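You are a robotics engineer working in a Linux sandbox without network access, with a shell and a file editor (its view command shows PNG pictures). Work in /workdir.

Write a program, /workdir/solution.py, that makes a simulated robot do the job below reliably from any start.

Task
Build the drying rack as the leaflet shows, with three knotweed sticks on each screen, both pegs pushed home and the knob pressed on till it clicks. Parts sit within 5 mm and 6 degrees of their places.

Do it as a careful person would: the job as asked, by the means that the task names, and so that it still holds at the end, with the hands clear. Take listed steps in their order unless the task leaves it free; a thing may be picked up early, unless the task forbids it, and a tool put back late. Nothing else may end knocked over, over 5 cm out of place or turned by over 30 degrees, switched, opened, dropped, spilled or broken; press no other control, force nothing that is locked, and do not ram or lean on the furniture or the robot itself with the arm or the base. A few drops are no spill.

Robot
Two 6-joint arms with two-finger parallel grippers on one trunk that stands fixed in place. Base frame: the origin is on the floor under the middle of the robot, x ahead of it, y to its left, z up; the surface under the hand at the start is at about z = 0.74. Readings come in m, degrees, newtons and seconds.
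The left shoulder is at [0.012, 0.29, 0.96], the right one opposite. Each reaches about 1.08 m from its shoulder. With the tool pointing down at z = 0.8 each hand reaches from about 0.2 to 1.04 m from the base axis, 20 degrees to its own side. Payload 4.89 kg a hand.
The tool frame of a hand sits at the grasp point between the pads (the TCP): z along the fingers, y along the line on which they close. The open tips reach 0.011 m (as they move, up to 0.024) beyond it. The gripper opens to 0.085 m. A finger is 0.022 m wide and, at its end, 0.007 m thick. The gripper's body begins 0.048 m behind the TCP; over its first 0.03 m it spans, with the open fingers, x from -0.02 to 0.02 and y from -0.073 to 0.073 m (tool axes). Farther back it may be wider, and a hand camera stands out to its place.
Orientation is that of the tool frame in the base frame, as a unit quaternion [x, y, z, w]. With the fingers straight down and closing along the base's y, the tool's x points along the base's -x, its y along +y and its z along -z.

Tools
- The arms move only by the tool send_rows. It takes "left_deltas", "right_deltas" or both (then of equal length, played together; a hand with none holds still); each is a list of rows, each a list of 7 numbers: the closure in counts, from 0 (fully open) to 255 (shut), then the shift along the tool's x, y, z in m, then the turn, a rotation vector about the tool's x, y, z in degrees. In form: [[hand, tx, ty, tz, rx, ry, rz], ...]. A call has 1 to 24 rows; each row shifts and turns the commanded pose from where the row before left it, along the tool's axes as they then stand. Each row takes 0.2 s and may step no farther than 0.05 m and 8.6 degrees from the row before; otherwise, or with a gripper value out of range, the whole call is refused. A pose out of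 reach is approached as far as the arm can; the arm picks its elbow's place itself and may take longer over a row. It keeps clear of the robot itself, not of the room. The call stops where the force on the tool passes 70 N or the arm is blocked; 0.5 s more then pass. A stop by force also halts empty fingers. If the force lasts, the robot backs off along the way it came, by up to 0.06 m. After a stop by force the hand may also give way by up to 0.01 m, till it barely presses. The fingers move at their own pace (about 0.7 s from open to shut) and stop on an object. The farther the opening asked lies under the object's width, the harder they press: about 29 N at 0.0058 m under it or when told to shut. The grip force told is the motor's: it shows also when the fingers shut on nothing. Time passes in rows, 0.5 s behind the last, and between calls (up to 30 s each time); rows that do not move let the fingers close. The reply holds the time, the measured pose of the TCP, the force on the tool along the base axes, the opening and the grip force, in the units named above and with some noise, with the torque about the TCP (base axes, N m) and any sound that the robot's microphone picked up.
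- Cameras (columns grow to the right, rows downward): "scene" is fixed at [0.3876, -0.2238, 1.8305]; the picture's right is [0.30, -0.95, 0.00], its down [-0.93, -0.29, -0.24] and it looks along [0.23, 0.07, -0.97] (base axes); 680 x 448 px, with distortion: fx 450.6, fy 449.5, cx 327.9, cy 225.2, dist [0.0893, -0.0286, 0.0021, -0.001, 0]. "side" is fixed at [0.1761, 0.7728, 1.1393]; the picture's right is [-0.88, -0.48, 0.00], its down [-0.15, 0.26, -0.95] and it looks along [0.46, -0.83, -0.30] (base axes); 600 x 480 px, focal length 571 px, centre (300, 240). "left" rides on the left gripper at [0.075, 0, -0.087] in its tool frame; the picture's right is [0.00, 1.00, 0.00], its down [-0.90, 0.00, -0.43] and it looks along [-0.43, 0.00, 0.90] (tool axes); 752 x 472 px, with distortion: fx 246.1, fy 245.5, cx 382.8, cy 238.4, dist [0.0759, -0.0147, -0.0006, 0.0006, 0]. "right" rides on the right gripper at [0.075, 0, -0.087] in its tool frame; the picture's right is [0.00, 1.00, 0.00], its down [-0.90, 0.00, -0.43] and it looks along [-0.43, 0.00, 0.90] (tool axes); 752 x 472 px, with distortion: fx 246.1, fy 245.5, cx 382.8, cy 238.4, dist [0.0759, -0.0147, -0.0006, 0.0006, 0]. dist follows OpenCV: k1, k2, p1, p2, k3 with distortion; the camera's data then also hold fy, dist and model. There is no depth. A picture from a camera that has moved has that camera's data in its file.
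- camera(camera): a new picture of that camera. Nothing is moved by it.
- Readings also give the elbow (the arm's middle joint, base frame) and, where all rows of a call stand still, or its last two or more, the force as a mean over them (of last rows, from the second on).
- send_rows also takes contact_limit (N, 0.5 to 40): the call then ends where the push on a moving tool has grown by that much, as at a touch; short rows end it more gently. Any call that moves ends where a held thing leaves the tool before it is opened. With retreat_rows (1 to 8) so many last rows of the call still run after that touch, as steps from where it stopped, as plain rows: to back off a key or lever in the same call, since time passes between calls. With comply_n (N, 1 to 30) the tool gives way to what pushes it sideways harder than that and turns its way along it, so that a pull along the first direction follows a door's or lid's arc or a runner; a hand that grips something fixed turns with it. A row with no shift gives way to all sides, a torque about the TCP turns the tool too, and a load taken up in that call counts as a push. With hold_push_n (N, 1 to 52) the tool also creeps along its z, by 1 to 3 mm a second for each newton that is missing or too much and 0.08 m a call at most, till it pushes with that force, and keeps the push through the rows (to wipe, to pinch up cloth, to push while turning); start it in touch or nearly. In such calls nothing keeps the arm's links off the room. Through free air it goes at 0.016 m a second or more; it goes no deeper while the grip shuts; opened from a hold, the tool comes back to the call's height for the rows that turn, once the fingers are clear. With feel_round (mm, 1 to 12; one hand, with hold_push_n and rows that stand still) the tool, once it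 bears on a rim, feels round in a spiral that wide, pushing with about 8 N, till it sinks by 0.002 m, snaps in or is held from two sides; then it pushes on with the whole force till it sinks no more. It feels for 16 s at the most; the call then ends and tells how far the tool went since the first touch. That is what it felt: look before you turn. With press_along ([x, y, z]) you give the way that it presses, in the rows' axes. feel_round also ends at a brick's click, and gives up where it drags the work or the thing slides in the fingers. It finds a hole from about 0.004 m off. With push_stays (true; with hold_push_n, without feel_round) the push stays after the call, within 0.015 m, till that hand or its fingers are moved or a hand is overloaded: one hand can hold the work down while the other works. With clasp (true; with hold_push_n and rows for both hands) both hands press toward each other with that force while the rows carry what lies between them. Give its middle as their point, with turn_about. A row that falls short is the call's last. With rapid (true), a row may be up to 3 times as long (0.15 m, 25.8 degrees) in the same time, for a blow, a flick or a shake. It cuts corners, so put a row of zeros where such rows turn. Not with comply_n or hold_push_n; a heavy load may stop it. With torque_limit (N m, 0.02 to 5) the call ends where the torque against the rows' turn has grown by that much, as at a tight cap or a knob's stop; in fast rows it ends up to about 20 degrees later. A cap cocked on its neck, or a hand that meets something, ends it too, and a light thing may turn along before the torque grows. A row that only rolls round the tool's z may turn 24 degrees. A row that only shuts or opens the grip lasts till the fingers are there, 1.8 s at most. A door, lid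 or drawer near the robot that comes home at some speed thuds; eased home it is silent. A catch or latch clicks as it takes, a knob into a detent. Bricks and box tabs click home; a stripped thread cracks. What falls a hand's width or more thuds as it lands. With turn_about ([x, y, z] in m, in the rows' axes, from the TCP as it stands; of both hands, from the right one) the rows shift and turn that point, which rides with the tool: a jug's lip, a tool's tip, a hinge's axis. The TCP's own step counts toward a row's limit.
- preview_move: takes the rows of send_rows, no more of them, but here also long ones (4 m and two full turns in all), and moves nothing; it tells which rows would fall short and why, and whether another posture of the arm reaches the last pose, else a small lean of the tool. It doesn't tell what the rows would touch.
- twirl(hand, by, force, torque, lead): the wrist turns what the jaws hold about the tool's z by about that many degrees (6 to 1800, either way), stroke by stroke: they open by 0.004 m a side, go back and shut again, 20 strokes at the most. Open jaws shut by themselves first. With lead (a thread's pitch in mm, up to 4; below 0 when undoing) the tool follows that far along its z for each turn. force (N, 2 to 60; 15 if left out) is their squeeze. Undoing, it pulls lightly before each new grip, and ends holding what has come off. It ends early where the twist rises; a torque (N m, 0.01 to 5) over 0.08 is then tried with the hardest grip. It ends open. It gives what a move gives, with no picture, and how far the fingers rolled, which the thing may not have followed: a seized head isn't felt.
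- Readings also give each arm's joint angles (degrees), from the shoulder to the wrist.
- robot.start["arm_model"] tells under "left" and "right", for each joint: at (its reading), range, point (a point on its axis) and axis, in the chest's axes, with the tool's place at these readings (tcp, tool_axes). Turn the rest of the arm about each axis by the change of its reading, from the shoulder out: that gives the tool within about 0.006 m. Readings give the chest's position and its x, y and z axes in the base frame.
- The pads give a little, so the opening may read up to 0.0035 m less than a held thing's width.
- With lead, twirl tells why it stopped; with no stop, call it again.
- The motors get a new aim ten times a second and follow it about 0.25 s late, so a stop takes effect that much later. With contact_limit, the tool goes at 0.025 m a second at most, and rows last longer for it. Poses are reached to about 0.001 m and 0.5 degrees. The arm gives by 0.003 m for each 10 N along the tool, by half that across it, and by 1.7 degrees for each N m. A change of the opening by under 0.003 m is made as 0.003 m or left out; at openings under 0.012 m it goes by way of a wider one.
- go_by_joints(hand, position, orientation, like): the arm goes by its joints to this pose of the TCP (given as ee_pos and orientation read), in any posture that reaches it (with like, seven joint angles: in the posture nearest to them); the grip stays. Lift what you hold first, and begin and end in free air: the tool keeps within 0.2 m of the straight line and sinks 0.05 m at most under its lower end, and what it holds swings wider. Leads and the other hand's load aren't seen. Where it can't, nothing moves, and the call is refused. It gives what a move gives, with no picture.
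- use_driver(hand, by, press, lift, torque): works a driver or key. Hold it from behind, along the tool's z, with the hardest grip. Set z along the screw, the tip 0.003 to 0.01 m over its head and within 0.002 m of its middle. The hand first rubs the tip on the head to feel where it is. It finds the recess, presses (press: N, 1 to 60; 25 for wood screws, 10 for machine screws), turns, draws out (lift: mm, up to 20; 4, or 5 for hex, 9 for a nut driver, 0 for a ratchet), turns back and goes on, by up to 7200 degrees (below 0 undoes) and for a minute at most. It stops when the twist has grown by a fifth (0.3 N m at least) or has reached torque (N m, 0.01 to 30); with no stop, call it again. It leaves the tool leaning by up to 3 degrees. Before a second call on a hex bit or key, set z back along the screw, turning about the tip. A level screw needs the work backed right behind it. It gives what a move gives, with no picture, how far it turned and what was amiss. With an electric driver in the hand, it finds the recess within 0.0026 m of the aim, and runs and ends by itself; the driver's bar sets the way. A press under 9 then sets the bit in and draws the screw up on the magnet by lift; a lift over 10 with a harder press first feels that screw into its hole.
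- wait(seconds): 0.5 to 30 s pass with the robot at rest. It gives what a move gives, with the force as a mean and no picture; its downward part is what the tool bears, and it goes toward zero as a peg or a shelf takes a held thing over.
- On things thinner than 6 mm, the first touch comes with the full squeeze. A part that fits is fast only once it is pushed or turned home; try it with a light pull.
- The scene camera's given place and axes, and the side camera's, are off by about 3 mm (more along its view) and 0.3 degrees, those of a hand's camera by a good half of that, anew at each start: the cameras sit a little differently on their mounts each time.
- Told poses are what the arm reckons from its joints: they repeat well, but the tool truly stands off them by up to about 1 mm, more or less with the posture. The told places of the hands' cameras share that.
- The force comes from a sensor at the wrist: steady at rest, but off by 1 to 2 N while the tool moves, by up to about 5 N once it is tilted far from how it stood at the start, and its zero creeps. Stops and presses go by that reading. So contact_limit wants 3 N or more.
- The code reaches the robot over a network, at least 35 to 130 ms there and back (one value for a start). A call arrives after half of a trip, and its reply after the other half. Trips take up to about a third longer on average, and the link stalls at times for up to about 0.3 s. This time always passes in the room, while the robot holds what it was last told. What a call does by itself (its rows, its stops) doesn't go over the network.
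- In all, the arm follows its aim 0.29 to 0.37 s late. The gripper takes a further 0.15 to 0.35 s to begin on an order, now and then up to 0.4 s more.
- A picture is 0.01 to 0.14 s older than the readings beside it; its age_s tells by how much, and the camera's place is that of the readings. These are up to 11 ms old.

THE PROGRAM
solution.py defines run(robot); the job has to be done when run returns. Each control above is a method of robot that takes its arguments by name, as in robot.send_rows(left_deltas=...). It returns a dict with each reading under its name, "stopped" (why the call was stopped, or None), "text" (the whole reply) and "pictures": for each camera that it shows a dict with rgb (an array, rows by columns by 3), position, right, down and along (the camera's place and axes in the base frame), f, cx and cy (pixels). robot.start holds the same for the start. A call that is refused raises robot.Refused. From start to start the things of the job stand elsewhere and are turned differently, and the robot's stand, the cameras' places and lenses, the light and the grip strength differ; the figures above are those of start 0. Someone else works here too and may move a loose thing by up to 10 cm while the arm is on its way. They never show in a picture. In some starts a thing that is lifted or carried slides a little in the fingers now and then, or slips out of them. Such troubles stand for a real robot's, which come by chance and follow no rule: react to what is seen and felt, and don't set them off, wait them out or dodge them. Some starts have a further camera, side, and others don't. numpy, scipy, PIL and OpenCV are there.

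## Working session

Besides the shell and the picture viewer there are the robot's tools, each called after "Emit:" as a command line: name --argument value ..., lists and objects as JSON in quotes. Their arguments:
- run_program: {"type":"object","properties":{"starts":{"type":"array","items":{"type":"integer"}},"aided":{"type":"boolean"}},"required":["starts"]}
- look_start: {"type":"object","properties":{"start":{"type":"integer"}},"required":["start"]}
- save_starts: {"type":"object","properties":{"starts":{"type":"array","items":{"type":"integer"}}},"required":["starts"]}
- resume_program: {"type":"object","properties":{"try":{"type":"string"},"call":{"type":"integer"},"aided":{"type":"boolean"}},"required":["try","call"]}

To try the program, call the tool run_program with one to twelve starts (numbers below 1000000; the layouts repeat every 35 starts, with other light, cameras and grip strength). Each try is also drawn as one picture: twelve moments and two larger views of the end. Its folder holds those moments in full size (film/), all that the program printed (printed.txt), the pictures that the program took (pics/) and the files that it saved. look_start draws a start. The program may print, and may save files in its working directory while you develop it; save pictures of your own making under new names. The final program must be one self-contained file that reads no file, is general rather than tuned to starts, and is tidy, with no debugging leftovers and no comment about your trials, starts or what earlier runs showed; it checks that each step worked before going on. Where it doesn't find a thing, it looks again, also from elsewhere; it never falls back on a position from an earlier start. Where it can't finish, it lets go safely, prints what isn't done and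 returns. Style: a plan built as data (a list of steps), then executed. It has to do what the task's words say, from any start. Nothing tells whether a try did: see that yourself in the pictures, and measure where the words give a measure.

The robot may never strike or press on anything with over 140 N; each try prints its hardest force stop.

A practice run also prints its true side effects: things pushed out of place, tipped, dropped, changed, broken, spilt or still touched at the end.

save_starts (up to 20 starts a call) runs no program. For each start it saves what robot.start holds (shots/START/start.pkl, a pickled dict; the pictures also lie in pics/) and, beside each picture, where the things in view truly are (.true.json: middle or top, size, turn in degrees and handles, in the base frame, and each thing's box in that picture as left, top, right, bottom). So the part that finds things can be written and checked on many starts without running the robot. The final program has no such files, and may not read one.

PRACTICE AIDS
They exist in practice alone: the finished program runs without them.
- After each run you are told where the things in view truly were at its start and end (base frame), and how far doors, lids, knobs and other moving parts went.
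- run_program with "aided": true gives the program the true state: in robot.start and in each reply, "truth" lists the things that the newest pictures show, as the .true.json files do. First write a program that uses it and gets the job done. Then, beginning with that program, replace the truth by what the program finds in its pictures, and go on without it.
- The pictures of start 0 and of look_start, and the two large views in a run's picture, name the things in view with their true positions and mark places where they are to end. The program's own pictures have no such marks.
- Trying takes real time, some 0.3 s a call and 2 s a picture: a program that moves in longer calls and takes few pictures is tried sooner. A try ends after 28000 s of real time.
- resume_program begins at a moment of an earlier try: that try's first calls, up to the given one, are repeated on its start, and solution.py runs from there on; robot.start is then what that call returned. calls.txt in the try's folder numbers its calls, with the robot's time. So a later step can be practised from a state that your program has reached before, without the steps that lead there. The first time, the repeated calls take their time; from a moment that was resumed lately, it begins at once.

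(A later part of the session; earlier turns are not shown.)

```bash
cd /workdir; cat src/j_job.py
```

```text
# ---------------------------------------------------------------------------
# Carrying out the plan
# ---------------------------------------------------------------------------

SQUEEZE = 6.5
ATTEMPTS = 10
PULL = 12
NUDGES = ((0, 0), (0, 0), (1.5, 0), (-1.5, 0), (0, 1.5), (0, -1.5), (3, 0), (-3, 0))
HEAD_AND_TENON = 25.2
KNOB_TOP = 27.4
PRESS_FORCES = (25, 40, 50)


class Job(Scout):
    def __init__(self, robot):
        super().__init__(robot)
        self.refused = robot.Refused
        self.carrying = None
        self.setbacks = Counter()
        self.actions = {"make room round": self.make_room, "fit": self.fit,
                        "push home": self.push_home, "press on": self.press_on}

    def undone(self, plan):
        built = self.world.built()
        return [step for step in plan if step.name not in built or step.action not in built[step.name].done]

    def carry_out(self, plan):
        """Always works on the first step that is not done, so one that comes undone is done again."""
        while self.undone(plan):
            step = self.undone(plan)[0]
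            checkpoint(self, step)  # dev
            try:
                self.catch_up(step)
                self.actions[step.action](step)
            except (Setback, self.refused) as setback:
                print(f"{step}: {setback}")
                note("SETBACK", step, setback)  # dev
                self.setbacks[step] += 1
                self.stale |= self.setbacks[step] % 3 == 0
                self.safely(self.back_off)
                if self.setbacks[step] == ATTEMPTS:
                    return

    def safely(self, action, *arguments):
        try:
            action(*arguments)
        except (Setback, self.refused) as setback:
            print(setback)
            note("UNSAFE", setback)  # dev

    def finish(self):
        self.put_back()
        for arm in self.arms:
            self.safely(self.park, arm)

    def catch_up(self, step):
        """Looks round till nothing is missing; a small part that stays hidden may wait till its turn."""
        self.put_back()
        wanted = step.action == "fit" and not self.world.loose(step.kind)
        for _ in STATION_CHANGES if self.stale or wanted else ():
            self.survey()
            if not self.missing(NEEDED):
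                break
        if "base" not in self.world.built() or step.action == "fit" and not self.world.loose(step.kind):
            raise Setback(f"no {step.kind.name if self.world.built() else 'base'} was found")

    def back_off(self):
        """Withdraws a hand that has stopped at its work, and gives up a part that has left its fingers."""
        for arm in self.arms:
            if arm.load and not arm.holds():
                self.lose(arm.load)
                arm.load = self.carrying = None
            if arm.load:
                arm.move(*arm.way_back, contact_limit=PULL)
            elif arm.depth:
                arm.move(arm.T @ shift(z=-arm.depth))
            arm.way_back, arm.depth = [], 0

    # Taking a part and setting it down

    def make_room(self, step):
        """Lays elsewhere the parts that would be hard to take once the rack stands."""
        bare, finished = self.world.foreseen([]), self.world.foreseen(PLAN)
        for kind, last in {later.kind: later for later in PLAN if later.action == "fit"}.items():
            for thing in self.world.loose(kind) if kind is not side_kind else ():
                if hemmed_in(finished, self.arms, thing):
                    self.inspect(thing)
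                    if hemmed_in(finished, self.arms, thing) and not hemmed_in(bare, self.arms, thing):
                        self.relay(last, thing)
        self.world.built()[step.name].done.add(step.action)

    def relay(self, step, thing):
        if thing.overturned:
            choice = self.turn_over(step, thing)
        else:
            choice = thing.kind is not side_kind and choose_relay(self.world, self.arms, step, thing)
            note("relay", thing.kind.name, choice and choice.step.place[:2, 3])  # dev
            choice = choice and self.take(choice)
        if choice:
            self.set_in(choice)
            thing.tried.clear()
            self.sight_loose(thing, [choice.arm.look()])

    def turn_over(self, step, thing):
        """One hand takes a part that lies upside down and passes it to the other; gives the way to lay it down."""
        giving, taking, meeting = choose_turnover(self.world, self.arms, step, thing)
        giver, taker = giving.arm, taking.arm
        note("turn over", giver.name, giving.grasp, taking.grasp, meeting[:3, 3], taking.step.place[:2, 3])  # dev
        self.take(giving)
        self.withdraw(giver, lifted(thing, giver.T))
        self.sight_load(giver, giver.look(), 1.2)
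        self.travel(giver, meeting @ inv(giver.in_hand))
        self.sight_load(giver, giver.look(), 0.5)
        taker.grip(taking.opening)
        self.go(taker, taking.taking @ shift(z=-HOVER))
        self.seize(taking)
        taking.origin, taker.depth = Thing(thing.kind, taking.step.place @ taking.seat), 0
        self.let_go(giving, HOVER)
        return taking

    def fit(self, step):
        """A part that has dropped into its place only needs to be checked."""
        for thing in self.world.loose(step.kind):
            if thing.fills(self.world.target(step)) and not thing.misfit:
                return self.check(step, thing, self.face(thing))
        choice = self.take(self.pick(step))
        self.set_in(choice)
        return self.check(step, choice.thing, choice.arm)

    def pick(self, step):
        """A way to do the step: with a part that lies on something, else with one that has given least trouble."""
        things = self.world.loose(step.kind)
        things = [thing for thing in things if thing.raised or self.world.in_rack(thing)] or things
        if all(len(thing.tried) >= 4 for thing in things) and len(things[0].tried) == 4:
            self.relay(step, things[0])
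        groups = ([thing for thing in things if len(thing.tried) == count] for count in range(2 * ATTEMPTS))
        choice = next(filter(None, (choose(self.world, self.arms, step, group) for group in groups if group)), None)
        for thing, remedy in itertools.product(things, (self.inspect, partial(self.relay, step))):
            if choice is None:
                remedy(thing)
                choice = choose(self.world, self.arms, step, [thing])
        if choice is None:
            self.stale = True
            raise Setback(f"no {step.kind.name} can be taken and set in")
        return choice

    def take(self, choice):
        thing, arm = choice.thing, choice.arm
        thing.tried.append(choice)
        arm.grip(choice.opening)
        views = []
        for _ in range(2):
            self.travel(arm, choice.taking @ shift(z=-HOVER))
            views.append(arm.look())
            self.sight_loose(thing, views)
            if thing.raised and len(views) == 1:
                self.travel(arm, vantage(self.world, arm, thing))
                views.append(arm.look())
                self.sight_loose(thing, views)
            if pick_room(self.world, thing, arm, choice.taking, choice.opening) < NO_ROOM:
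                raise Setback(f"the fingers have no room at the {thing.kind.name}")
            if max(apart(arm.T, choice.taking @ shift(z=-HOVER))) < 5:
                break
        self.seize(choice)
        return choice

    def seize(self, choice):
        thing, arm, width = choice.thing, choice.arm, choice.grasp.width
        arm.advance(choice.taking)
        arm.grip(width - SQUEEZE)
        if abs(arm.opening - width) > 3.5:
            arm.grip(choice.opening)
            raise Setback(f"the {thing.kind.name} was not gripped")
        arm.load, arm.in_hand, arm.held_at = thing, inv(choice.grasp.hold), arm.opening
        choice.origin, thing.misfit = Thing(thing.kind, arm.T @ arm.in_hand), False
        self.carrying = choice

    def set_in(self, choice):
        """Brings the part to its seat, trying a little aside where it is blocked, and lets it go."""
        step, arm, world = choice.step, choice.arm, self.world
        rest = rest_of(choice.way(world)[1:], arm.T) if arm.depth else []
        if not (rest and self.seat(choice, rest)):
            if arm.depth and not arm.way_back:
                self.withdraw(arm, *way_off(world, step, arm))
                self.sight_load(arm, arm.look(), 1.2)
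                choice.seat = best_seat(world, choice)
            for nudge in NUDGES:
                self.line_up(choice)
                poses = aside(choice.way(world)[1:], *nudge)
                if not arm.move(poses[0], contact_limit=step.push) and self.seat(choice, poses):
                    break
            else:
                self.stale = True
                raise Setback(f"the {step.kind.name} does not go in")
        self.let_go(choice, step.way_out)

    def withdraw(self, arm, *poses):
        arm.move(*poses)
        arm.way_back, arm.depth = [], 0

    def line_up(self, choice):
        """Brings the part right before its place, looking at both; from afar again if either turns out to have shifted."""
        step, arm, world = choice.step, choice.arm, self.world
        near = bool(arm.way_back)
        for _ in range(6):
            outer, inner, *_ = choice.way(world)
            if near:
                poses, limit = [*arm.way_back[:-2], inner], PULL if arm.way_back else step.push
                arm.way_back, arm.depth = [outer], step.way_out
                if arm.move(*poses, contact_limit=limit) and apart(arm.T, inner)[0] > 2.5:
                    raise Setback(f"the {step.kind.name} has met something")
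            else:
                self.withdraw(arm, *arm.way_back)
                self.travel(arm, outer)
            view = arm.look()
            self.sight_load(arm, view, 0.5)
            if step.hosts:
                self.sight_rack(view, step.hosts, choice.thing)
            if step.hole:
                self.sight_hole(view, step)
            choice.seat = best_seat(world, choice)
            on_way = bool(rest_of(choice.way(world), arm.T))
            if near and on_way:
                return
            near = on_way
        raise Setback(f"the {step.kind.name} cannot be lined up")

    def seat(self, choice, poses):
        """Moves gently through the poses, slowest where the part enters; tells whether it got to the last."""
        step, arm = choice.step, choice.arm
        mouth = between(poses[0], poses[1], min(1, 14 / max(apart(*poses[:2])[0], 1)))
        arm.move(*swept(poses[0], mouth, stride=2.1)[1:], *poses[1:], contact_limit=step.push)
        note("seated", (twist_between(poses[-1], arm.T) * 1000).round(1))  # dev
        short = apart(arm.T, poses[-1])[0]
        outer, inner, *further, _ = choice.way(self.world)
        arm.way_back = [*(T for T in further[::-1] if apart(T, poses[-1])[0] > short), inner, outer]
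        arm.depth = step.way_out
        return short < step.short

    def let_go(self, choice, way_out):
        arm = choice.arm
        choice.thing.T, arm.load = arm.T @ arm.in_hand, None
        if self.carrying.arm is arm:
            self.carrying = None
        arm.grip(choice.grasp.width + HANDLING[choice.thing.kind].release)
        self.withdraw(arm, arm.T @ shift(z=-way_out))

    def put_back(self):
        """Frees the hand of a part that cannot be used now; as a last resort it is set straight down on whatever is there."""
        for release in (self.lay_aside, self.lay_aside, self.set_down):
            if self.carrying:
                self.safely(release, self.carrying)
                self.safely(self.back_off)

    def lay_aside(self, choice):
        self.set_in(choose_return(self.world, choice))

    def set_down(self, choice):
        arm = choice.arm
        arm.move(pose((0, 0, TABLE_Z - arm.T[2, 3])) @ arm.T, contact_limit=4)
        self.let_go(choice, HOVER)
        self.lose(choice.thing)

    def check(self, step, thing, arm):
        """Looks whether the part is in its place, if need be from a second side; only then is the step done."""
        base, views = self.world.built()["base"], []
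        for last in (False, True):
            before, view = base.T, arm.look()
            self.sight_rack(view, step.hosts, thing)
            for earlier in views:
                earlier.T = base.T @ inv(before) @ earlier.T
            views.append(view)
            thing.T = target = self.world.target(step)
            result = likeliest(self.refit(thing, views, share * np.array(step.leeway), target, target @ end)
                               for end in (EITHER_WAY if step.kind is side_kind else SAME) for share in (0.4, 1.2))
            error = twist_between(target, result.T) / np.repeat([MM, np.radians(1)], 3)
            note("check", step, result.believed, error.round(1))  # dev
            if result.believed and (np.abs(error) < step.leeway).all():
                thing.name, thing.place = step.name, step.place
                thing.done.add(step.action)
                return
            if not last:
                self.travel(arm, vantage(self.world, arm, thing))
        thing.T = result.T
        thing.come_loose()
        if not result.believed:
            self.lose(thing)
        raise Setback(f"the {step.kind.name} is not in its place")

    # Making parts fast

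    def come_to(self, step, holds, opening):
        """Brings an empty hand to the first possible of the `holds`, given in the frame of the step's place."""
        thing = self.world.built()[step.name]
        arm, hold = choose_approach(self.world, self.arms, self.world.target(step), holds, opening, thing)
        arm.grip(opening)
        self.travel(arm, self.world.target(step) @ hold @ shift(z=-HOVER))
        self.sight_rack(arm.look(), step.hosts)
        return thing, arm, self.world.target(step) @ hold

    def push_home(self, step):
        """Pinches the peg's head against the tenon, so that the push does not rack the sides."""
        holds = [Grasp((-2.6, 0, 5.3 + 0.36 * corner(lean)), side, lean, HEAD_AND_TENON).hold
                 for lean in (0, 12, -12, 24, -24) for side in (90, -90)]
        peg, arm, goal = self.come_to(step, holds, 74)
        arm.advance(goal)
        arm.grip(HEAD_AND_TENON - SQUEEZE)
        pinched = arm.opening
        note("pinched", pinched)  # dev
        arm.grip(50)
        self.back_off()
        if abs(pinched - HEAD_AND_TENON) > 1.5:
            if self.setbacks[step] % 2 or pinched < HEAD_AND_TENON:
                peg.come_loose()
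            raise Setback("the peg has not gone home")
        self.check(step, peg, arm)

    def press_on(self, step):
        """Presses the knob with the shut fingertips, harder each time, till it clicks."""
        holds = [Grasp((0, 0, KNOB_TOP + corner(lean)), side, lean, 0).hold
                 for lean in (0, 12, -12) for side in (90, -90, 45, -45, 135, -135, 0, 180)]
        knob, arm, goal = self.come_to(step, holds, 0)
        arm.depth = HOVER
        arm.move(goal @ shift(z=-15), goal @ shift(z=2), contact_limit=5)
        for force in PRESS_FORCES:
            arm.send([np.zeros(6)] * 12, hold_push_n=force)
            clicked = any(either.clicks for either in self.arms)
            if clicked:
                break
        self.back_off()
        arm.move(goal @ shift(z=-HOVER))
        arm.grip(50)
        if not clicked:
            raise Setback("the knob has not clicked")
        self.check(step, knob, arm)


def run(robot):
    job = Job(robot)
    restore(job)  # dev
    job.carry_out(PLAN)
    job.finish()
    undone = job.undone(PLAN)
    print("Not done: " + "; ".join(map(str, undone)) if undone else "The drying rack is built.")
```

```bash
cd /workdir; cat src/i_look.py; cat src/f_plan.py
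```

```text
# ---------------------------------------------------------------------------
# Getting about and looking
# ---------------------------------------------------------------------------

DOWN = turn(Y, 180)
PARKING = {"left": pose((0.36, 0.62, 1.10)) @ DOWN, "right": pose((0.36, -0.70, 1.10)) @ DOWN}
STATIONS = {"left": ((0.44, 0.32), (0.74, 0.32), (0.70, 0.03)),
            "right": ((0.42, -0.60), (0.74, -0.58), (0.76, -0.26), (0.44, -0.18))}
STATION_CHANGES = (((0, 0, 0), 0), ((0.07, 0.08, 0.03), 60), ((-0.05, -0.07, -0.02), -60))
RACK_SHIFTS = sorted(itertools.product(range(-90, 91, 30), repeat=2), key=np.linalg.norm)
UNSEEN = (TABLE, pose((0, 0, 1.0)))
SURVEYED = (side_kind, base_kind, leaflet_kind, *mat_kinds, rail_kind, screen_kind, stick_kind, knob_kind, holder_kind, peg_kind)
NEEDED = (base_kind, leaflet_kind, *HANDLING)


class Scout:
    """Moves the arms through free air and keeps the picture of the world up to date."""

    def __init__(self, robot):
        self.arms = [Arm(robot, name) for name in ("left", "right")]
        self.world = World()
        self.surveys = 0
        self.stale = True
        self.refuted = {kind: [] for kind in SURVEYED}

    def travel(self, arm, goal):
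        for other in self.arms:
            if other is not arm:
                self.park(other)
        self.go(arm, goal)

    def park(self, arm):
        if apart(arm.T, PARKING[arm.name])[0] > 20:
            self.go(arm, PARKING[arm.name])

    def go(self, arm, goal):
        obstacles = self.world.placed(arm.load) + ([] if self.surveys else [UNSEEN])
        obstacles += [(shape, other.T) for other in self.arms if other is not arm for shape in other.shapes]
        safer, any_way = itertools.tee(itertools.islice(routes(arm, goal, obstacles), 12))
        safer = (path for path in safer if self.world.keeps_over_table(
            [apply(T @ arm.in_hand, arm.load.kind.shape.middle) for T in (arm.T, *path)]))
        path = next(filter(arm.can_follow, itertools.chain(safer if arm.load else (), any_way)), None)
        if path is None:
            raise Setback("no free way was found")
        stopped = arm.move(*path, stride=45)
        if stopped:
            self.stale = True
            raise Setback(f"stopped on the way ({stopped})")

    def lose(self, thing):
        self.world.things.remove(thing)
        self.stale = True

    def missing(self, kinds):
        return [kind for kind in kinds if self.world.count(kind) < kind.count]

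    def survey(self):
        """Looks over the whole table, each time from other places, and brings the world up to date."""
        offset, swing = STATION_CHANGES[self.surveys % len(STATION_CHANGES)]
        views = []
        for arm in self.arms:
            own, spots = [], list(STATIONS[arm.name])
            if self.world.built() and arm is self.arms[-1]:
                spots.append(self.world.built()["base"].middle[:2] - 0.7 * np.array(offset[:2]))
            for x, y in spots:
                station = pose(np.add((x, y, 1.08), offset)) @ turn(Z, swing) @ DOWN
                if not self.surveys or room(arm, [station], FULL_OPENING, self.world.placed()) > 0:
                    with suppress(Setback):
                        self.travel(arm, station)
                        arm.grip(FULL_OPENING)
                        own.append(arm.look())
            if arm.mount is None and own:
                arm.mount = calibrated_mount(own)
                for view in own:
                    view.T = view.T @ inv(CAMERA_MOUNT) @ arm.mount
            views += own
        self.surveys += 1
        if not views:
            raise Setback("no hand can look over the table")
        self.review(views)
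        self.discover(views)
        self.stale = False

    def review(self, views):
        """Refits the rack and the loose parts, and forgets those that are no longer there."""
        world, finder = self.world, Finder(views, self.world.tall())
        if world.built() and not self.find_rack(finder.clearest(*world.built()["base"].placed)) and len(world.built()) == 1:
            self.lose(world.built()["base"])
        for thing in list(world.things):
            if thing.kind in HANDLING and thing in world.loose(thing.kind):
                result = self.locate(thing, finder.clearest(*thing.placed))
                if not result.believed and result.count > 30:
                    self.lose(thing)

    def discover(self, views):
        """Searches for what is missing; after the first survey also where a dropped part may have got to."""
        world = self.world
        for kind in self.missing(SURVEYED):
            wanted, strayed = kind.count - world.count(kind), self.surveys > 1 and kind in HANDLING
            found = self.search(views, kind, [rest for rest in kind.rests if not rest.fallen], WORK_AREA)
            if strayed and sum(result.clear for result in found) < wanted:
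                found += self.search(views, kind, [rest for rest in kind.rests if rest.fallen], WORK_AREA)
                for rise, area in world.ledges():
                    found += self.search(views, kind, [rest.raised(rise) for rest in kind.rests if not rest.fixed], area)
                found += self.search_places(views, kind)
            for result in distinct(kind.shape, found, world.placed())[:wanted]:
                note("found", kind.name, brief(result))  # dev
                world.add(Thing(kind, result.T, strayed=strayed))

    def search(self, views, kind, rests, area, *ignored):
        wanted = kind.count - self.world.count(kind) if not ignored else 1
        finder = Finder(views, self.world.tall(*ignored), area)
        return finder.find(kind, rests, self.world.placed(*ignored), wanted, self.refuted[kind])

    def search_places(self, views, kind):
        """Clear sightings of parts in places of the rack that were taken to be empty."""
        world, finder = self.world, Finder(views, self.world.tall())
        for step in PLAN:
            if step.kind is kind and step.name not in world.built() and set(step.hosts) <= set(world.built()):
                T = world.target(step)
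                result = judge(kind, T, finder.clearest(kind.shape, T), world.placed(), 0.4 * np.array(step.leeway), T)
                note("in place?", step.name, brief(result, T))  # dev
                if result.clear:
                    yield result

    def face(self, thing):
        """Brings the nearer hand's camera before a thing; gives that arm."""
        arm = min(self.arms, key=lambda arm: np.linalg.norm(arm.chain.points[0] - thing.middle))
        self.travel(arm, vantage(self.world, arm, thing))
        return arm

    def inspect(self, thing):
        self.sight_loose(thing, [self.face(thing).look()])

    def refit(self, thing, views, doubt, frame=None, start=None):
        others = self.world.placed(thing, *(arm.load for arm in self.arms))
        result = judge(thing.kind, thing.T if start is None else start, views, others, doubt, frame)
        note("refit", thing.name or thing.kind.name, brief(result, thing.T))  # dev
        return result

    def locate(self, thing, views):
        """Refits a loose thing and searches round about: it may be the other way round, or have been moved."""
        kind, middle = thing.kind, pose(thing.middle)
        rests = [rest.raised(thing.rise) if thing.raised else rest for rest in kind.rests if thing.strayed or not rest.fallen]
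        result = likeliest([self.refit(thing, views, (2.5, 2.5, 2, 1.5, 1.5, 3)),
                            self.refit(thing, views, (8, 8, 6 if thing.raised else 2, 3, 3, 8)),
                            self.refit(thing, views, (8, 8, 2, 1.5, 1.5, 3), start=middle @ HALF_TURN @ inv(middle) @ thing.T),
                            *self.search(views, kind, rests, around(thing.middle, 0.2), thing)])
        note("located", brief(result, thing.T))  # dev
        if result.believed:
            if kind is rail_kind and thing.strayed:
                result.T = self.way_up(thing, result.T, views)
            if apart(result.T, thing.T)[1] > 90 and kind in (stick_kind, rail_kind):
                result.T = result.T @ HALF_TURN
            for double in self.world.loose(kind):
                if double is not thing and double.near(result.T):
                    self.lose(double)
            thing.seen_at(settled(kind, result, views, self.world.placed(thing)).T)
            note("settled", brief(Fit(thing.T), result.T))  # dev
        return result

    def way_up(self, rail, T, views):
        """The rail's pose with the right face up: only the knob's hole tells its two faces apart."""
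        upright = T if T[2, 2] > 0 else T @ RAIL_OVER
        hole = fit_hole(RAIL_HOLE, upright @ shift(z=12), views, self.world.placed(rail))
        note("way up", brief(hole))  # dev
        overturned = hole.edges < 0.3 if hole.count > 12 else rail.overturned
        return upright @ RAIL_OVER if overturned else upright

    def sight_loose(self, thing, views):
        if not self.locate(thing, views).believed:
            self.refuted[thing.kind].append(thing.middle)
            self.lose(thing)
            raise Setback(f"the {thing.kind.name} is not where it was")

    def find_rack(self, views, *ignored):
        """Fits the rack's frame as one body standing on the table, and searches round about if it shows poorly.

        Tells whether it is where the world now has it, as far as the views show.
        """
        world, base = self.world, self.world.built()["base"]
        frame = [base, *(thing for thing in world.built().values() if thing.kind in (side_kind, rail_kind))]
        others, plain = world.placed(*frame, *ignored), 0.33 if frame[1:] else 0.45
        world.move_rack(level(base.T))

        def fitted(offset, doubt):
            return fit([(thing.kind.shape, shift(*offset) @ thing.T) for thing in frame], views, others, doubt)

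        best = fitted((0, 0), (2, 2, 0.4, 0.1, 0.1, 1))
        note("rack", brief(best, base.T))  # dev
        if best.count < 50:
            return True
        for offset in RACK_SHIFTS if best.edges < plain else ():
            other = fitted(offset, (8, 8, 0.4, 0.1, 0.1, 4))
            if other.edges > max(best.edges + 0.1, 0.36) and other.count > 90:
                best = other
                note("rack search", brief(best, base.T))  # dev
            if best.edges > 0.5:
                break
        if best.edges > 0.25:
            world.move_rack(level(best.T))
        return best.edges > 0.25 or best.count < 100

    def sight_rack(self, view, hosts, *ignored):
        """Refits the rack as a whole, then the parts that are to take the next one."""
        if not self.find_rack([view], *ignored):
            self.stale = True
            raise Setback("the rack is not where it was")
        built = self.world.built()
        for host in (built[name] for name in hosts if name != "base"):
            result = self.refit(host, [view], HANDLING[host.kind].play, host.T)
            if result.believed:
                host.T = result.T

    def sight_hole(self, view, step):
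        """Shifts a step's host till its hole is where the view shows it."""
        host, target = self.world.built()[step.hosts[0]], self.world.target(step)
        hole = fit_hole(step.hole, target, [view], [])
        note("hole", brief(hole, target))  # dev
        if hole.edges > 0.45:
            host.T = hole.T @ inv(target) @ host.T

    def sight_load(self, arm, view, doubt):
        """Finds how the part sits in the fingers: it can swing between the pads, and slide the way its weight pulls."""
        thing = arm.load
        thing.T = arm.T @ arm.in_hand
        pads = arm.T @ shift(z=tip_depth(arm.opening) - 8) @ turn(Y, heading(-arm.T[2, [2, 0]]))
        across = thing.kind.shape.radius / MM / 25
        result = likeliest(self.refit(thing, [view], (min(loose, across), 0.3, loose, 0.3, loose, 0.3), pads)
                           for loose in (doubt, 2.5, 7))
        if result.believed:
            note("load", (twist_between(arm.T @ arm.in_hand, result.T) / np.repeat([MM, np.radians(1)], 3)).round(1), round(result.edges, 2))  # dev
            thing.T, arm.in_hand = result.T, inv(arm.T) @ result.T
        view.blockers.append(thing.placed)


# ---------------------------------------------------------------------------
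# The plan: how each kind of part is held, and the steps of the leaflet
# ---------------------------------------------------------------------------

SAME = (np.eye(4),)
EITHER_WAY = (np.eye(4), HALF_TURN)


@dataclass(frozen=True, eq=False)
class Grasp:
    """From above, with the fingertips at `tips` in the part's frame, and `width` between the pads, in millimetres.

    The hand's camera points to `camera`; the hand leans that way by `lean`, and then goes on by `depth`.
    For a part that lies on its side, "above" is rolled about the part's x by `roll`.
    """
    tips: tuple
    camera: float
    lean: float
    width: float
    depth: float = 0.0
    roll: float = 0.0

    @cached_property
    def hold(self):
        """The tool's pose in the part's frame."""
        direction = turn(X, self.roll) @ turn(Z, self.camera) @ turn(Y, self.lean) @ turn(X, 180)
        return shift(*self.tips) @ direction @ shift(z=self.depth - tip_depth(self.width))


def corner(lean):
    """How far a leaning pad's corner hangs below the middle of its tip."""
    return 11 * abs(np.sin(np.radians(lean)))


@dataclass(frozen=True, eq=False)
class Handling:
    """Lengths in millimetres. All lists have their likeliest entry first.

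    slack:   how much wider than the part the fingers may come to it
    release: how much wider they open to let go
    grasps:  groups of equally good grasps; the last ones are for a part that has fallen over or into a corner
    spins:   turns that leave the part looking the same, to choose from when taking it
    play:    how far it may stand off its place in the rack, along and about its own axes
    passes:  pairs of grasps by which two hands turn it over when it lies upside down
    """
    slack: tuple
    release: float
    grasps: list
    spins: tuple
    play: tuple
    passes: tuple = ()


SIGNS = (1, -1)
HANDLING = {
    side_kind: Handling(
        (22, 12), 14,
        [[Grasp((0, 0, 145 + corner(lean)), 90 * way, lean * way * side, 10) for way in SIGNS for side in SIGNS[:1 + (lean > 0)]]
         for lean in (0, 12, 24)]
        + [[Grasp((face * (corner(90 - lean) - bite), 0, 151), 90 - 90 * way, lean * way * face, 24) for way in SIGNS for face in SIGNS]
           for bite in (8, 3.5) for lean in (55, 45, 65)],
        SAME, (0.5, 0.5, 0.3, 0.15, 0.4, 0.3)),
    screen_kind: Handling(
        (16, 6), 9,
        [[Grasp((0, -63 - corner(90 - lean), 3 + corner(lean)), camera, lean, 16)]
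         for camera, lean in ((90, -30), (90, -18), (-90, 15), (90, -4), (-90, 3), (-90, 30))],
        SAME, (1, 1, 0.3, 0.2, 0.2, 0.6),
        tuple((Grasp((0, -63 - corner(90 - lean), 20 - corner(lean)), -90, lean, 16, roll=180),
               Grasp((58.5 * end, -58.35, 14.5), 90 + 90 * end, -45, 5.5)) for lean in (-45, -30, -10, 15) for end in SIGNS)),
    stick_kind: Handling(
        (14, 8, 4), 4,
        [[Grasp((along, 0, -depth - 0.3 * corner(lean)), 0, lean, 16)] for depth in (4, 2.5)
         for along, lean in ((15, 0), (2, 0), (36, 0), (-20, 0), (12, -12), (0, 15), (12, -25), (0, 28))],
        tuple(turn(X, roll) @ end for roll in (0, 8, -8) for end in EITHER_WAY), (2, 0.7, 0.5, 0.1, 0.5, 0.5)),
    rail_kind: Handling(
        (16, 8), 10,
        [[Grasp((along, 0, height + corner(lean)), 0, lean, 44)]
         for places in ((0, 25, -25), (45, -45, 62, -62, 80, -80))
         for lean, height in ((0, 2.5), (0, 6), (15, 2.5), (-15, 2.5)) for along in places],
        EITHER_WAY, (1.5, 0.8, 0.3, 0.2, 0.2, 0.5),
        tuple((Grasp((along, 0, 10 - corner(lean)), camera, lean, 44, roll=180),
               Grasp((along - np.copysign(52, along), 0, 2 + corner(35)), camera, -35, 44))
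              for lean in (-35, -20, 0) for along in (26, -26, 60, -60) for camera in (0, 180))),
    peg_kind: Handling(
        (15, 7), 8,
        [[Grasp((along, 0, height + corner(lean)), camera, lean, 13)] for height in (-1.7, 9) for camera, lean in (
            (180, 10), (180, 0), (180, -12), (180, 25), (0, 0), (0, 15), (0, -15), (180, -25), (0, 28), (0, -28))
         for along in (-8, -3)]
        + [[Grasp((along, 2.4 * face, height), 90 * way, lean * way * face, width) for way in SIGNS for face in SIGNS]
           for along, height, lean, width in ((-7.6, 7.5, 45, 15.2), (5.5, 4, 135, 41.4))]
        + [[Grasp((-7.6, 0, 5.5), 90 + 90 * way, lean * way * end, 13) for way in SIGNS for end in SIGNS] for lean in (42, 56)]
        + [[Grasp((-7.6, face * (4.5 - corner(lean)), 4.9), 90 + 90 * way, lean * way, 17.5, roll=90 * face)
            for way in SIGNS for face in SIGNS] for lean in (0, 20, -20, 38, -38)],
        SAME, (1, 0.5, 0.3, 1, 1, 2)),
    knob_kind: Handling(
        (16, 7), 10,
        [[Grasp((0, 0, 18), 0, lean, 27.6, depth)]
         for depth in (6, 0) for lean in (15, 0, -15, -82, -68, -52, 48, -96, -38, 36, 60, -135)],
        tuple(turn(Z, angle) for angle in (180, 0, 168, 192, 90, -90, 45, -45, 135, -135)), (0.5, 0.5, 1, 1, 1, 0.1)),
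}


@dataclass(frozen=True, eq=False)
class Step:
    """An action on the part `name`, whose `place` is given in the rack's frame; the `hosts` take that part.

    way_in:  offsets from its seat through which the part comes; it is looked at in the first two
    seats:   offsets from its place at which it may be let go, best first
    way_out: how far the hand then backs off, in millimetres
    push:    the newtons with which it may be pushed in
    short:   the millimetres by which it may stop short of its seat
    leeway:  how far from its place it may be seen afterwards, along and about its own axes
    hole:    the dark opening that takes it, if that shows on the way in
    """
    action: str
    name: str
    kind: Kind
    place: np.ndarray
    hosts: tuple = ()
    way_in: tuple = ()
    seats: tuple = SAME
    way_out: float = 45
    push: float = 6
    short: float = 3
    leeway: tuple = (3.5, 3.5, 3.5, 4, 4, 4)
    hole: Shape | None = None

    def __str__(self):
        return f"{self.action} the {self.name}"


STICK_SEATS = tuple(shift(0, aside, drop) @ turn(X, roll) @ end for drop, aside, roll in (
    (1.5, 0, 0), (3.5, 0, 0), (3, 0, 12), (3, 0, -12), (5, 0, 0), (5, 0, 13), (5, 0, -13), (5.5, 3, 0), (5.5, -3, 0),
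    (8, 3, 0), (8, -3, 0), (8, 0, 14), (8, 0, -14)) for end in EITHER_WAY)
KNOB_SEATS = tuple(turn(Z, side * angle) for angle in (90, 65, 115, 40, 140, 15, 165) for side in (1, -1))


def leaflet_steps():
    """The rack's frame: origin on top of the base, x along it, front towards -y."""
    ends = {"first": np.eye(4), "second": HALF_TURN}
    sides = tuple(f"{end} side" for end in ends)
    steps = [Step("make room round", "base", base_kind, np.eye(4))]
    steps += [Step("fit", f"{end} side", side_kind, T @ shift(-SLOT_X), ("base",), (shift(z=55), shift(z=30)))
              for end, T in ends.items()]
    for level, height in zip(("bottom", "middle", "top"), RUNNER_TOPS):
        screen = Step("fit", f"{level} screen", screen_kind, shift(0, 0.6, height), sides,
                      (shift(0, -140, 8), shift(0, -118, 6), shift(0, -3, 4)), (shift(z=0.5),))
        steps.append(screen)
        for notch, y in (("front", -NOTCH_PITCH), ("middle", 0), ("back", NOTCH_PITCH)):
            steps.append(Step("fit", f"{notch} stick of the {screen.name}", stick_kind, screen.place @ shift(0, y, 12),
                              (screen.name,), (shift(z=155 - height), shift(z=20)), STICK_SEATS, max(45, 135 - height),
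                              leeway=(3.5, 3, 2.5, 4, 2.5, 4)))
    steps.append(Step("fit", "rail", rail_kind, shift(z=SIDE_HEIGHT), sides, (shift(z=60), shift(z=36)), EITHER_WAY))
    for end, T in ends.items():
        home, side = T @ shift(-SLOT_X - 5, 0, SIDE_HEIGHT + 15.9), (f"{end} side",)
        steps.append(Step("fit", f"{end} peg", peg_kind, home @ shift(x=-10), side, (shift(-23, 0, 12), shift(-22, 0, 0.5)),
                          (shift(z=0.9),), push=3.5, leeway=(9, 3, 3, 8, 8, 12)))
        steps.append(Step("push home", f"{end} peg", peg_kind, home, side))
    knob = "knob", knob_kind, shift(z=SIDE_HEIGHT + 12), ("rail",)
    steps.append(Step("fit", *knob, (shift(z=35), shift(z=15)), KNOB_SEATS, push=4, short=6.5,
                      leeway=(3, 3, 9, 10, 10, 10), hole=RAIL_HOLE))
    return steps + [Step("press on", *knob)]


PLAN = leaflet_steps()
```

```bash
cd /workdir; cat src/h_choose.py; cat work/dev.py
```

```text
# ---------------------------------------------------------------------------
# Choosing a part, a hand and a grasp
# ---------------------------------------------------------------------------

@dataclass
class Choice:
    """One way to do a step. `origin` is the part as it lay when it was taken."""
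    step: Step
    thing: Thing
    arm: Arm
    grasp: Grasp
    spin: int
    opening: float
    seat: np.ndarray
    origin: Thing | None = None

    @property
    def taking(self):
        return self.thing.T @ HANDLING[self.thing.kind].spins[self.spin] @ self.grasp.hold

    def way(self, world):
        return way(world, self.step, self.seat, self.arm.in_hand)


def way(world, step, seat, in_hand):
    """The tool's poses on a part's way in, down to its seat."""
    target = world.target(step)
    return [target @ offset @ seat @ inv(in_hand) for offset in (*step.way_in, np.eye(4))]


def aside(poses, along_pads, across_pads):
    """The tool's poses on a way in, shifted by so many millimetres at right angles to that way."""
    closing = poses[0][:3, 1]
    along = unit(np.cross(poses[0][:3, 3] - poses[-1][:3, 3], closing))
    return [shift(*(along_pads * along + across_pads * closing)) @ T for T in poses]


def lifted(thing, T):
    """The tool's pose once it has lifted a thing from T; a toppled side may swing down in the fingers."""
    return shift(z=190 if thing.toppled else HOVER) @ T


def seat_room(world, step, arm, seat, in_hand, width, things):
    poses = way(world, step, seat, in_hand)
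    poses = [*swept(*poses, stride=25)[::-1], *swept(poses[-1], poses[-1] @ shift(z=-step.way_out), stride=25)]
    return room(arm, poses, width + HANDLING[step.kind].release, world.placed(*things))


def pick_room(world, thing, arm, T, opening):
    return room(arm, [*swept(T, T @ shift(z=-HOVER), stride=17), lifted(thing, T)], opening, world.placed(thing))


def choose(world, arms, step, things, rooms=ROOM_WANTED):
    """The handiest of the best grasps that have room both where a part lies and where it is to go; or None.

    A group of grasps that has been tried twice goes to the back of the queue.
    """
    handling, target = HANDLING[step.kind], world.target(step)
    alone = things if len(things) == 1 else ()
    tried = [earlier for thing in things for earlier in thing.tried]
    repeats = [sum(earlier.grasp in group for earlier in tried) for group in handling.grasps]
    habits = Counter((earlier.arm, earlier.spin) for earlier in tried)

    @lru_cache(maxsize=None)
    def setting(arm, grasp, s):
        return seat_room(world, step, arm, step.seats[s], inv(grasp.hold), grasp.width, alone)

    @lru_cache(maxsize=None)
    def taking(thing, arm, grasp, p, opening):
        return pick_room(world, thing, arm, thing.T @ handling.spins[p] @ grasp.hold, opening)

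    @lru_cache(maxsize=None)
    def options(rank):
        found = []
        for grasp, arm in itertools.product(handling.grasps[rank], arms):
            picks = [(thing, p, arm.chain.solve(thing.T @ spin @ grasp.hold))
                     for thing in things for p, spin in enumerate(handling.spins)]
            picks = [pick for pick in picks if pick[2] is not None]
            for s, seat in enumerate(step.seats if picks else ()):
                last = arm.chain.solve(target @ seat @ grasp.hold)
                found += [(arm.effort(first, last) + 3 * (s // 2) + p // 2 + 5 * habits[arm, p], thing, arm, grasp, p, s)
                          for thing, p, first in picks if last is not None]
        return sorted(found, key=lambda option: option[0])

    queue = itertools.product(range(len(repeats)), rooms)
    for rank, wanted in sorted(queue, key=lambda pair: repeats[pair[0]] // 2 + 1.5 * (pair[1] < 0)):
        for _, thing, arm, grasp, p, s in options(rank):
            for opening in (grasp.width + slack for slack in handling.slack[-(repeats[rank] % 2):]):
                if taking(thing, arm, grasp, p, opening) >= wanted and setting(arm, grasp, s) >= wanted:
                    note("choice", arm.name, "wanted", wanted, "rank", rank, grasp.camera, grasp.lean, "spin", p, "opening", opening, "seat", s)  # dev
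                    return Choice(step, thing, arm, grasp, p, opening, step.seats[s])
    return None


def best_seat(world, choice):
    """A seat that has room for the part as it really sits in the fingers; if at all possible, the same way round."""
    step, arm = choice.step, choice.arm
    seats = sorted([choice.seat, *step.seats], key=lambda seat: apart(seat, choice.seat)[1] > 30)
    rooms = []
    for seat in seats:
        if rooms and max(rooms) > (NO_ROOM if apart(seat, choice.seat)[1] > 30 else 0):
            break
        rooms.append(seat_room(world, step, arm, seat, arm.in_hand, choice.grasp.width, [arm.load]))
    if max(rooms) < NO_ROOM:
        raise Setback(f"the {step.kind.name} sits badly in the fingers")
    return seats[int(np.argmax(rooms))]


def rest_of(poses, T):
    """What is left of a way for a tool that is on it already; nothing if it is not."""
    path = swept(*poses, stride=4)
    nearest = min(range(len(path) - 1), key=lambda k: apart(path[k], T)[0])
    return path[nearest:] if max(apart(path[nearest], T)) < 7 else []


def way_off(world, step, arm):
    """Poses that bring a part into the open from where it was taken: straight up, or back along its way in."""
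    axes, obstacles = world.target(step)[:3, :3], world.placed(arm.load)
    ways = [[lifted(arm.load, arm.T)]]
    if world.in_rack(arm.load):
        ways.insert(0, [pose(axes @ offset[:3, 3]) @ arm.T for offset in step.way_in[::-1]])
    return max(ways, key=lambda poses: min(clearance([arm.load.kind.shape], T @ arm.in_hand, obstacles, -2 * MM)
                                           for T in swept(arm.T, *poses, stride=8)))


def choose_approach(world, arms, target, holds, opening, thing):
    """The first of the holds on a target that an empty hand can come to, and the handiest arm for it."""
    for wanted, hold in itertools.product(ROOM_WANTED, holds):
        path = swept(target @ hold, target @ hold @ shift(z=-HOVER), stride=17)
        able = [arm for arm in arms if room(arm, path, opening, world.placed(thing)) >= wanted]
        if able:
            return min(able, key=lambda arm: arm.effort(arm.chain.solve(path[0]))), hold
    raise Setback(f"no hand can get at the {thing.kind.name}")


def vantage(world, arm, thing):
    """The tool's pose from which its camera sees most of a thing, and from another side than now."""
    shape, middle = thing.kind.shape, thing.middle
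    points = apply(thing.T, shape.points[::1 + len(shape.points) // 60])
    others, options = world.placed(thing), []
    for bearing, tilt, distance in itertools.product(range(0, 360, 30), (20, 40, 60), (230, 350)):
        eye = pose(middle) @ turn(Z, bearing) @ turn(Y, -tilt) @ turn(X, 180) @ turn(Z, 90) @ shift(z=-distance)
        tool = eye @ inv(CAMERA_MOUNT)
        change = np.linalg.norm(np.cross(eye[:3, 2], unit(middle - (arm.T @ CAMERA_MOUNT)[:3, 3])))
        seen = first_hits(eye[:3, 3], points - eye[:3, 3], others) > 0.99
        options.append((seen.mean() + 0.3 * change - 0.001 * apart(arm.T, tool)[1] - 0.005 * distance, tool))
    for _, tool in sorted(options, key=lambda option: -option[0]):
        if room(arm, [tool, tool @ shift(z=25)], arm.opening, world.placed()) > 0:
            return tool
    raise Setback(f"the {thing.kind.name} cannot be looked at")


def hemmed_in(world, arms, thing, wanted=max(ROOM_WANTED)):
    """Whether no hand has the wanted room to take a thing."""
    handling = HANDLING[thing.kind]
    rooms = (pick_room(world, thing, arm, thing.T @ spin @ grasp.hold, grasp.width + handling.slack[-1])
             for group in handling.grasps for grasp in group for spin in handling.spins for arm in arms)
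    return not any(spare >= wanted for spare in rooms)


def free_places(world, thing, lie):
    """Level frames on the mats and between them where a thing has room to lie; the most open ones first."""
    shape, others = thing.kind.shape, world.placed(thing)
    frame, size = world.spread()
    depth, width = size - 0.8 * shape.radius
    grid = itertools.product(np.linspace(-depth, depth, 13), np.linspace(-width, width, 61), [0])
    points = np.vstack([apply(frame, np.array(list(grid))), (*thing.middle[:2], MAT_Z)])
    spare = np.min([other.box_distance(apply(inv(T), points)) - 0.02 * (other is BASE)
                    for other, T in others if other not in (TABLE, *MATS)], 0)
    while spare.max() > 0.02:
        point = points[spare.argmax()]
        spare[np.linalg.norm(points - point, axis=1) < 0.03] = 0
        on_mat = any((np.abs(apply(inv(T), point)) < mat.high - 0.02)[:2].all() for mat, T in others if mat in MATS)
        for angle in (0, 180, 90, -90, 45, -45, 135, -135):
            place = pose((*point[:2], MAT_Z if on_mat else TABLE_Z), frame[:3, :3]) @ turn(Z, angle)
            if all(gap(shape, shift(z=3) @ place @ lie, other, T) > (2 if other.plain else 8) * MM for other, T in others):
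                yield place


def laying_down(kind, place, lie):
    return Step("lay down", kind.name, kind, place, (), (shift(z=55), shift(z=30)), (lie,), push=3.5, short=10)


def good_places(world, arms, step, thing, lie):
    """Free places from which a thing can be taken for the step."""
    later = world.foreseen(PLAN[:PLAN.index(step)])
    return (place for place in itertools.islice(free_places(world, thing, lie), 32)
            if choose(later, arms, step, [Thing(thing.kind, place @ lie)], ROOM_WANTED[:2]))


def choose_relay(world, arms, step, thing):
    """A way to lay a thing down at a good place; or None.

    It is laid the usual way up, else more nearly so than now, else as it lies now.
    """
    if hemmed_in(world, arms, thing, min(ROOM_WANTED)):
        return None
    kind = thing.kind
    usual, *lies = (lying(kind.shape, pose(rotation=T[:3, :3]), on=0)
                    for rest in kind.rests if not rest.fixed for T in rest.poses)
    up, now = usual[2, :3], thing.T[2, :3]
    lies = [usual, *(lie for lie in lies if lie[2, :3] @ up < 0.5 and (lie[2, :3] @ up > now @ up + 0.5 or lie[2, :3] @ now > 0.8))]
    lies.sort(key=lambda lie: -round(lie[2, :3] @ up))
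    places = good_places(world, arms, step, thing, usual)
    choices = (choose(world, arms, laying_down(kind, place, lie), [thing])
               for lie, good in zip(lies, itertools.tee(places, len(lies))) for place in good)
    return next(filter(None, choices), None)


def meetings(world, left, right):
    """Poses of a part above the table at which the left and the right hand, with these holds, lean towards each other."""
    up, across = -unit(left[:3, 2] + right[:3, 2]), unit(right[:3, 2] - left[:3, 2])
    grips = pose((left[:3, 3] + right[:3, 3]) / 2, np.array([np.cross(across, up), across, up]).T)
    x, y, _ = world.spread()[0][:3, 3]
    for z, swing, dx, dy in itertools.product((0.98, 1.08), (0, 30, -30, 55, -55), (0, -0.08), (0, 0.12, -0.12)):
        yield pose((x + dx, y + dy, z)) @ turn(Z, swing) @ inv(grips)


def choose_turnover(world, arms, step, thing):
    """How one hand takes an overturned thing, how the other lays it at a good place, and where they meet."""
    kind, usual = thing.kind, lying(thing.kind.shape, on=0)
    layings = [laying_down(kind, place, usual) for place in itertools.islice(good_places(world, arms, step, thing, usual), 12)]
    others, slack = world.placed(thing), HANDLING[kind].slack[0]

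    def can_meet(T, own, other):
        hand = [(shape, T @ other.grasp.hold) for shape in hand_shapes(round(other.opening))]
        path = swept(T @ own.grasp.hold, T @ own.grasp.hold @ shift(z=-HOVER), stride=17)
        return room(own.arm, path, own.opening, others + hand) > 1

    found = []
    for (given, taken), (giver, taker) in itertools.product(HANDLING[kind].passes, (arms, arms[::-1])):
        openings = (given.width + spare for spare in HANDLING[kind].slack)
        opening = next((o for o in openings if pick_room(world, thing, giver, thing.T @ given.hold, o) > 0), None)
        laying = opening and next(
            (laying for laying in layings if seat_room(world, laying, taker, usual, inv(taken.hold), taken.width, [thing]) > 1), None)
        if laying:
            giving = Choice(step, thing, giver, given, 0, opening, usual)
            taking = Choice(laying, thing, taker, taken, 0, taken.width + slack, usual)
            found += [(giving, taking, T) for T in itertools.islice((
                T for T in meetings(world, *(given.hold, taken.hold)[::1 if giver is arms[0] else -1])
                if clearance([kind.shape], T, others, 0.03) > 0.025 and can_meet(T, giving, taking) and can_meet(T, taking, giving)), 1)]
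        if len(found) > len(thing.tried):
            break
    if not found:
        raise Setback(f"the {kind.name} cannot be turned over")
    return found[-1]


def choose_return(world, choice):
    """A way to get rid of the part in hand: back where it lay or to a free place; a side goes into a holder."""
    thing, arm, origin = choice.thing, choice.arm, choice.origin
    lie = lying(thing.kind.shape, pose(rotation=origin.T[:3, :3]), on=0)
    places = free_places(world, thing, lie)
    if thing.kind is side_kind:
        lie, others = np.eye(4), [other for other in world.loose(side_kind) if other is not thing]
        places = (T @ end for T in world.holders() if not any(other.near(T) for other in others) for end in EITHER_WAY)
    own = [] if origin.raised or origin.toppled else [origin.T @ inv(lie)]
    for place in itertools.chain(own, itertools.islice(places, 48)):
        step = laying_down(thing.kind, place, lie)
        if seat_room(world, step, arm, lie, arm.in_hand, choice.grasp.width, [thing]) > NO_ROOM:
            return replace(choice, step=step, seat=lie)
    raise Setback(f"the {thing.kind.name} cannot be put down")
import sys,json,glob,time,pickle,os
for _f in sorted(glob.glob('/workdir/'+os.environ.get('SRC','src')+'/*.py')): exec(compile(open(_f).read(),_f,'exec'))
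np.set_printoptions(precision=3,suppress=True,linewidth=170)
def load(f,opening=85):
    f=f.replace('.png','').replace('.json','')
    d=json.load(open(f+'.json')); d['rgb']=cv2.imread(f+'.png')[:,:,::-1]; v=View(d); v.name=f
    if 'left' in f or 'right' in f: v.blockers=[(sh,v.T@inv(CAMERA_MOUNT)) for sh in hand_shapes(opening)]
    return v
def truth(s):
    T={}
    for c in ['scene','left','right','side']:
        try: d=json.load(open(f'/workdir/shots/{s}/pics/000_{c}.true.json'))
        except: continue
        for t in d['things']: T[(t['name'],tuple(t['centre']))]=t
    return list(T.values())
def img(v): return np.clip(255*(v.rgb/255)**0.8,0,255).astype(np.uint8)[:,:,::-1].copy()
def draw(shape,T,views,others=(),tile=400,pad=15,text=""):
    ims=[]
    for v in views:
        o=Outline(shape,T,v,others,3,saturation)
        if not len(o.local): continue
        lo=o.pixels.min(0)-pad; hi=o.pixels.max(0)+pad; s=tile/(hi-lo).max()
        A=np.array([[s,0,-lo[0]*s],[0,s,-lo[1]*s]])
        im=cv2.warpAffine(img(v),A,(tile,tile),flags=cv2.INTER_CUBIC)
        for p,b in zip((o.pixels-lo)*s,o.bare): cv2.circle(im,(int(p[0]*8),int(p[1]*8)),7,(255,0,0) if b else (0,255,255),-1,cv2.LINE_AA,3)
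        cv2.putText(im,text,(3,14),0,0.45,(0,0,255),1)
        ims.append(im)
    return ims
def tiles(ims,cols,out='/workdir/work/m.png'):
    ims=ims+[0*ims[0]]*(-len(ims)%cols)
    cv2.imwrite(out,np.vstack([np.hstack(ims[i:i+cols]) for i in range(0,len(ims),cols)]))
def survey(s): return [load(f) for f in sorted(glob.glob(f'/workdir/runs/007_start{s}/pics/*.png')) if 'scene' not in f and 'side' not in f and '000_' not in f]
def calib(V):
    for h in ('left','right'):
        W=[v for v in V if h in v.name]
        if W:
            m=calibrated_mount(W)
            for v in W: v.T=v.T@inv(CAMERA_MOUNT)@m
    return V
def records(run):
    out=[]
    with open(f'/workdir/runs/{run}/views.pkl','rb') as f:
        while True:
            try: out.append(pickle.load(f))
            except EOFError: break
    pics=sorted((p for p in glob.glob(f'/workdir/runs/{run}/pics/*.png') if '/000_' not in p and ('left' in p or 'right' in p)),key=lambda p:int(p.split('/')[-1].split('_')[0]))
    pics=pics[len(pics)-len(out):]
    for r,p in zip(out,pics):
        r['file']=p
    return {r['call']:r for r in out}
def rview(r):
    v=load(r['file']); a=r['arms'][r['arm']=='right']
    v.told=v.T
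    v.T=r['T']@(CAMERA_MOUNT if a['mount'] is None else a['mount']); v.blockers=[(s,r['T']) for s in hand_shapes(round(r['opening']))]
    return v
def rworld(r):
    w=World(); w.things=[Thing(KINDS[k],T,n,p) for k,T,n,p in r['things']]; w.fixtures+=[(SIDE_HOLDER,T) for T in r['fixtures']]+[(CLEATS,t.T) for t in w.things if t.kind is mat_kinds[1]]
    return w
def show(T): return f"{(T[:3,3]*1000).round(1).tolist()} r{np.degrees(rotvec(T)).round(2).tolist()}"
def overlay(v,placed,box=None,scale=3,others=()):
    im=img(v)
    if box is None: box=(0,0,*v.size)
    x0,y0,x1,y1=box
    im=cv2.resize(im[y0:y1,x0:x1],None,fx=scale,fy=scale,interpolation=cv2.INTER_CUBIC)
    for k,(s,T) in enumerate(placed):
        o=Outline(s,T,v,[*others,*placed[:k],*placed[k+1:]],3,saturation)
        for p,b in zip((o.pixels+0.5-(x0,y0))*scale-0.5,o.bare): cv2.circle(im,(int(p[0]*8),int(p[1]*8)),7,(255,0,0) if b else (0,255,255),-1,cv2.LINE_AA,3)
    return im
class FakeRobot:
    Refused=KeyError
    def __init__(s,start): s.start=start
def job_at(path):
    st=pickle.load(open(path,'rb')); job=Job(FakeRobot(st['start'])); set_state(job,st); DEV['job']=job; return job
def stepn(name): return next(s for s in PLAN if s.name.startswith(name))
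def layout_views(s):
    if s<12: return calib(survey(s))
    run=glob.glob(f'/workdir/runs/0[12][90]_start{s}')[0].split('/')[-1]
    arms=pickle.load(open(f'/workdir/work/lay/{s}.pkl','rb'))['arms']; V=[]
    for r in records(run).values():
        r['arms']=arms; V.append(rview(r))
    return V
```

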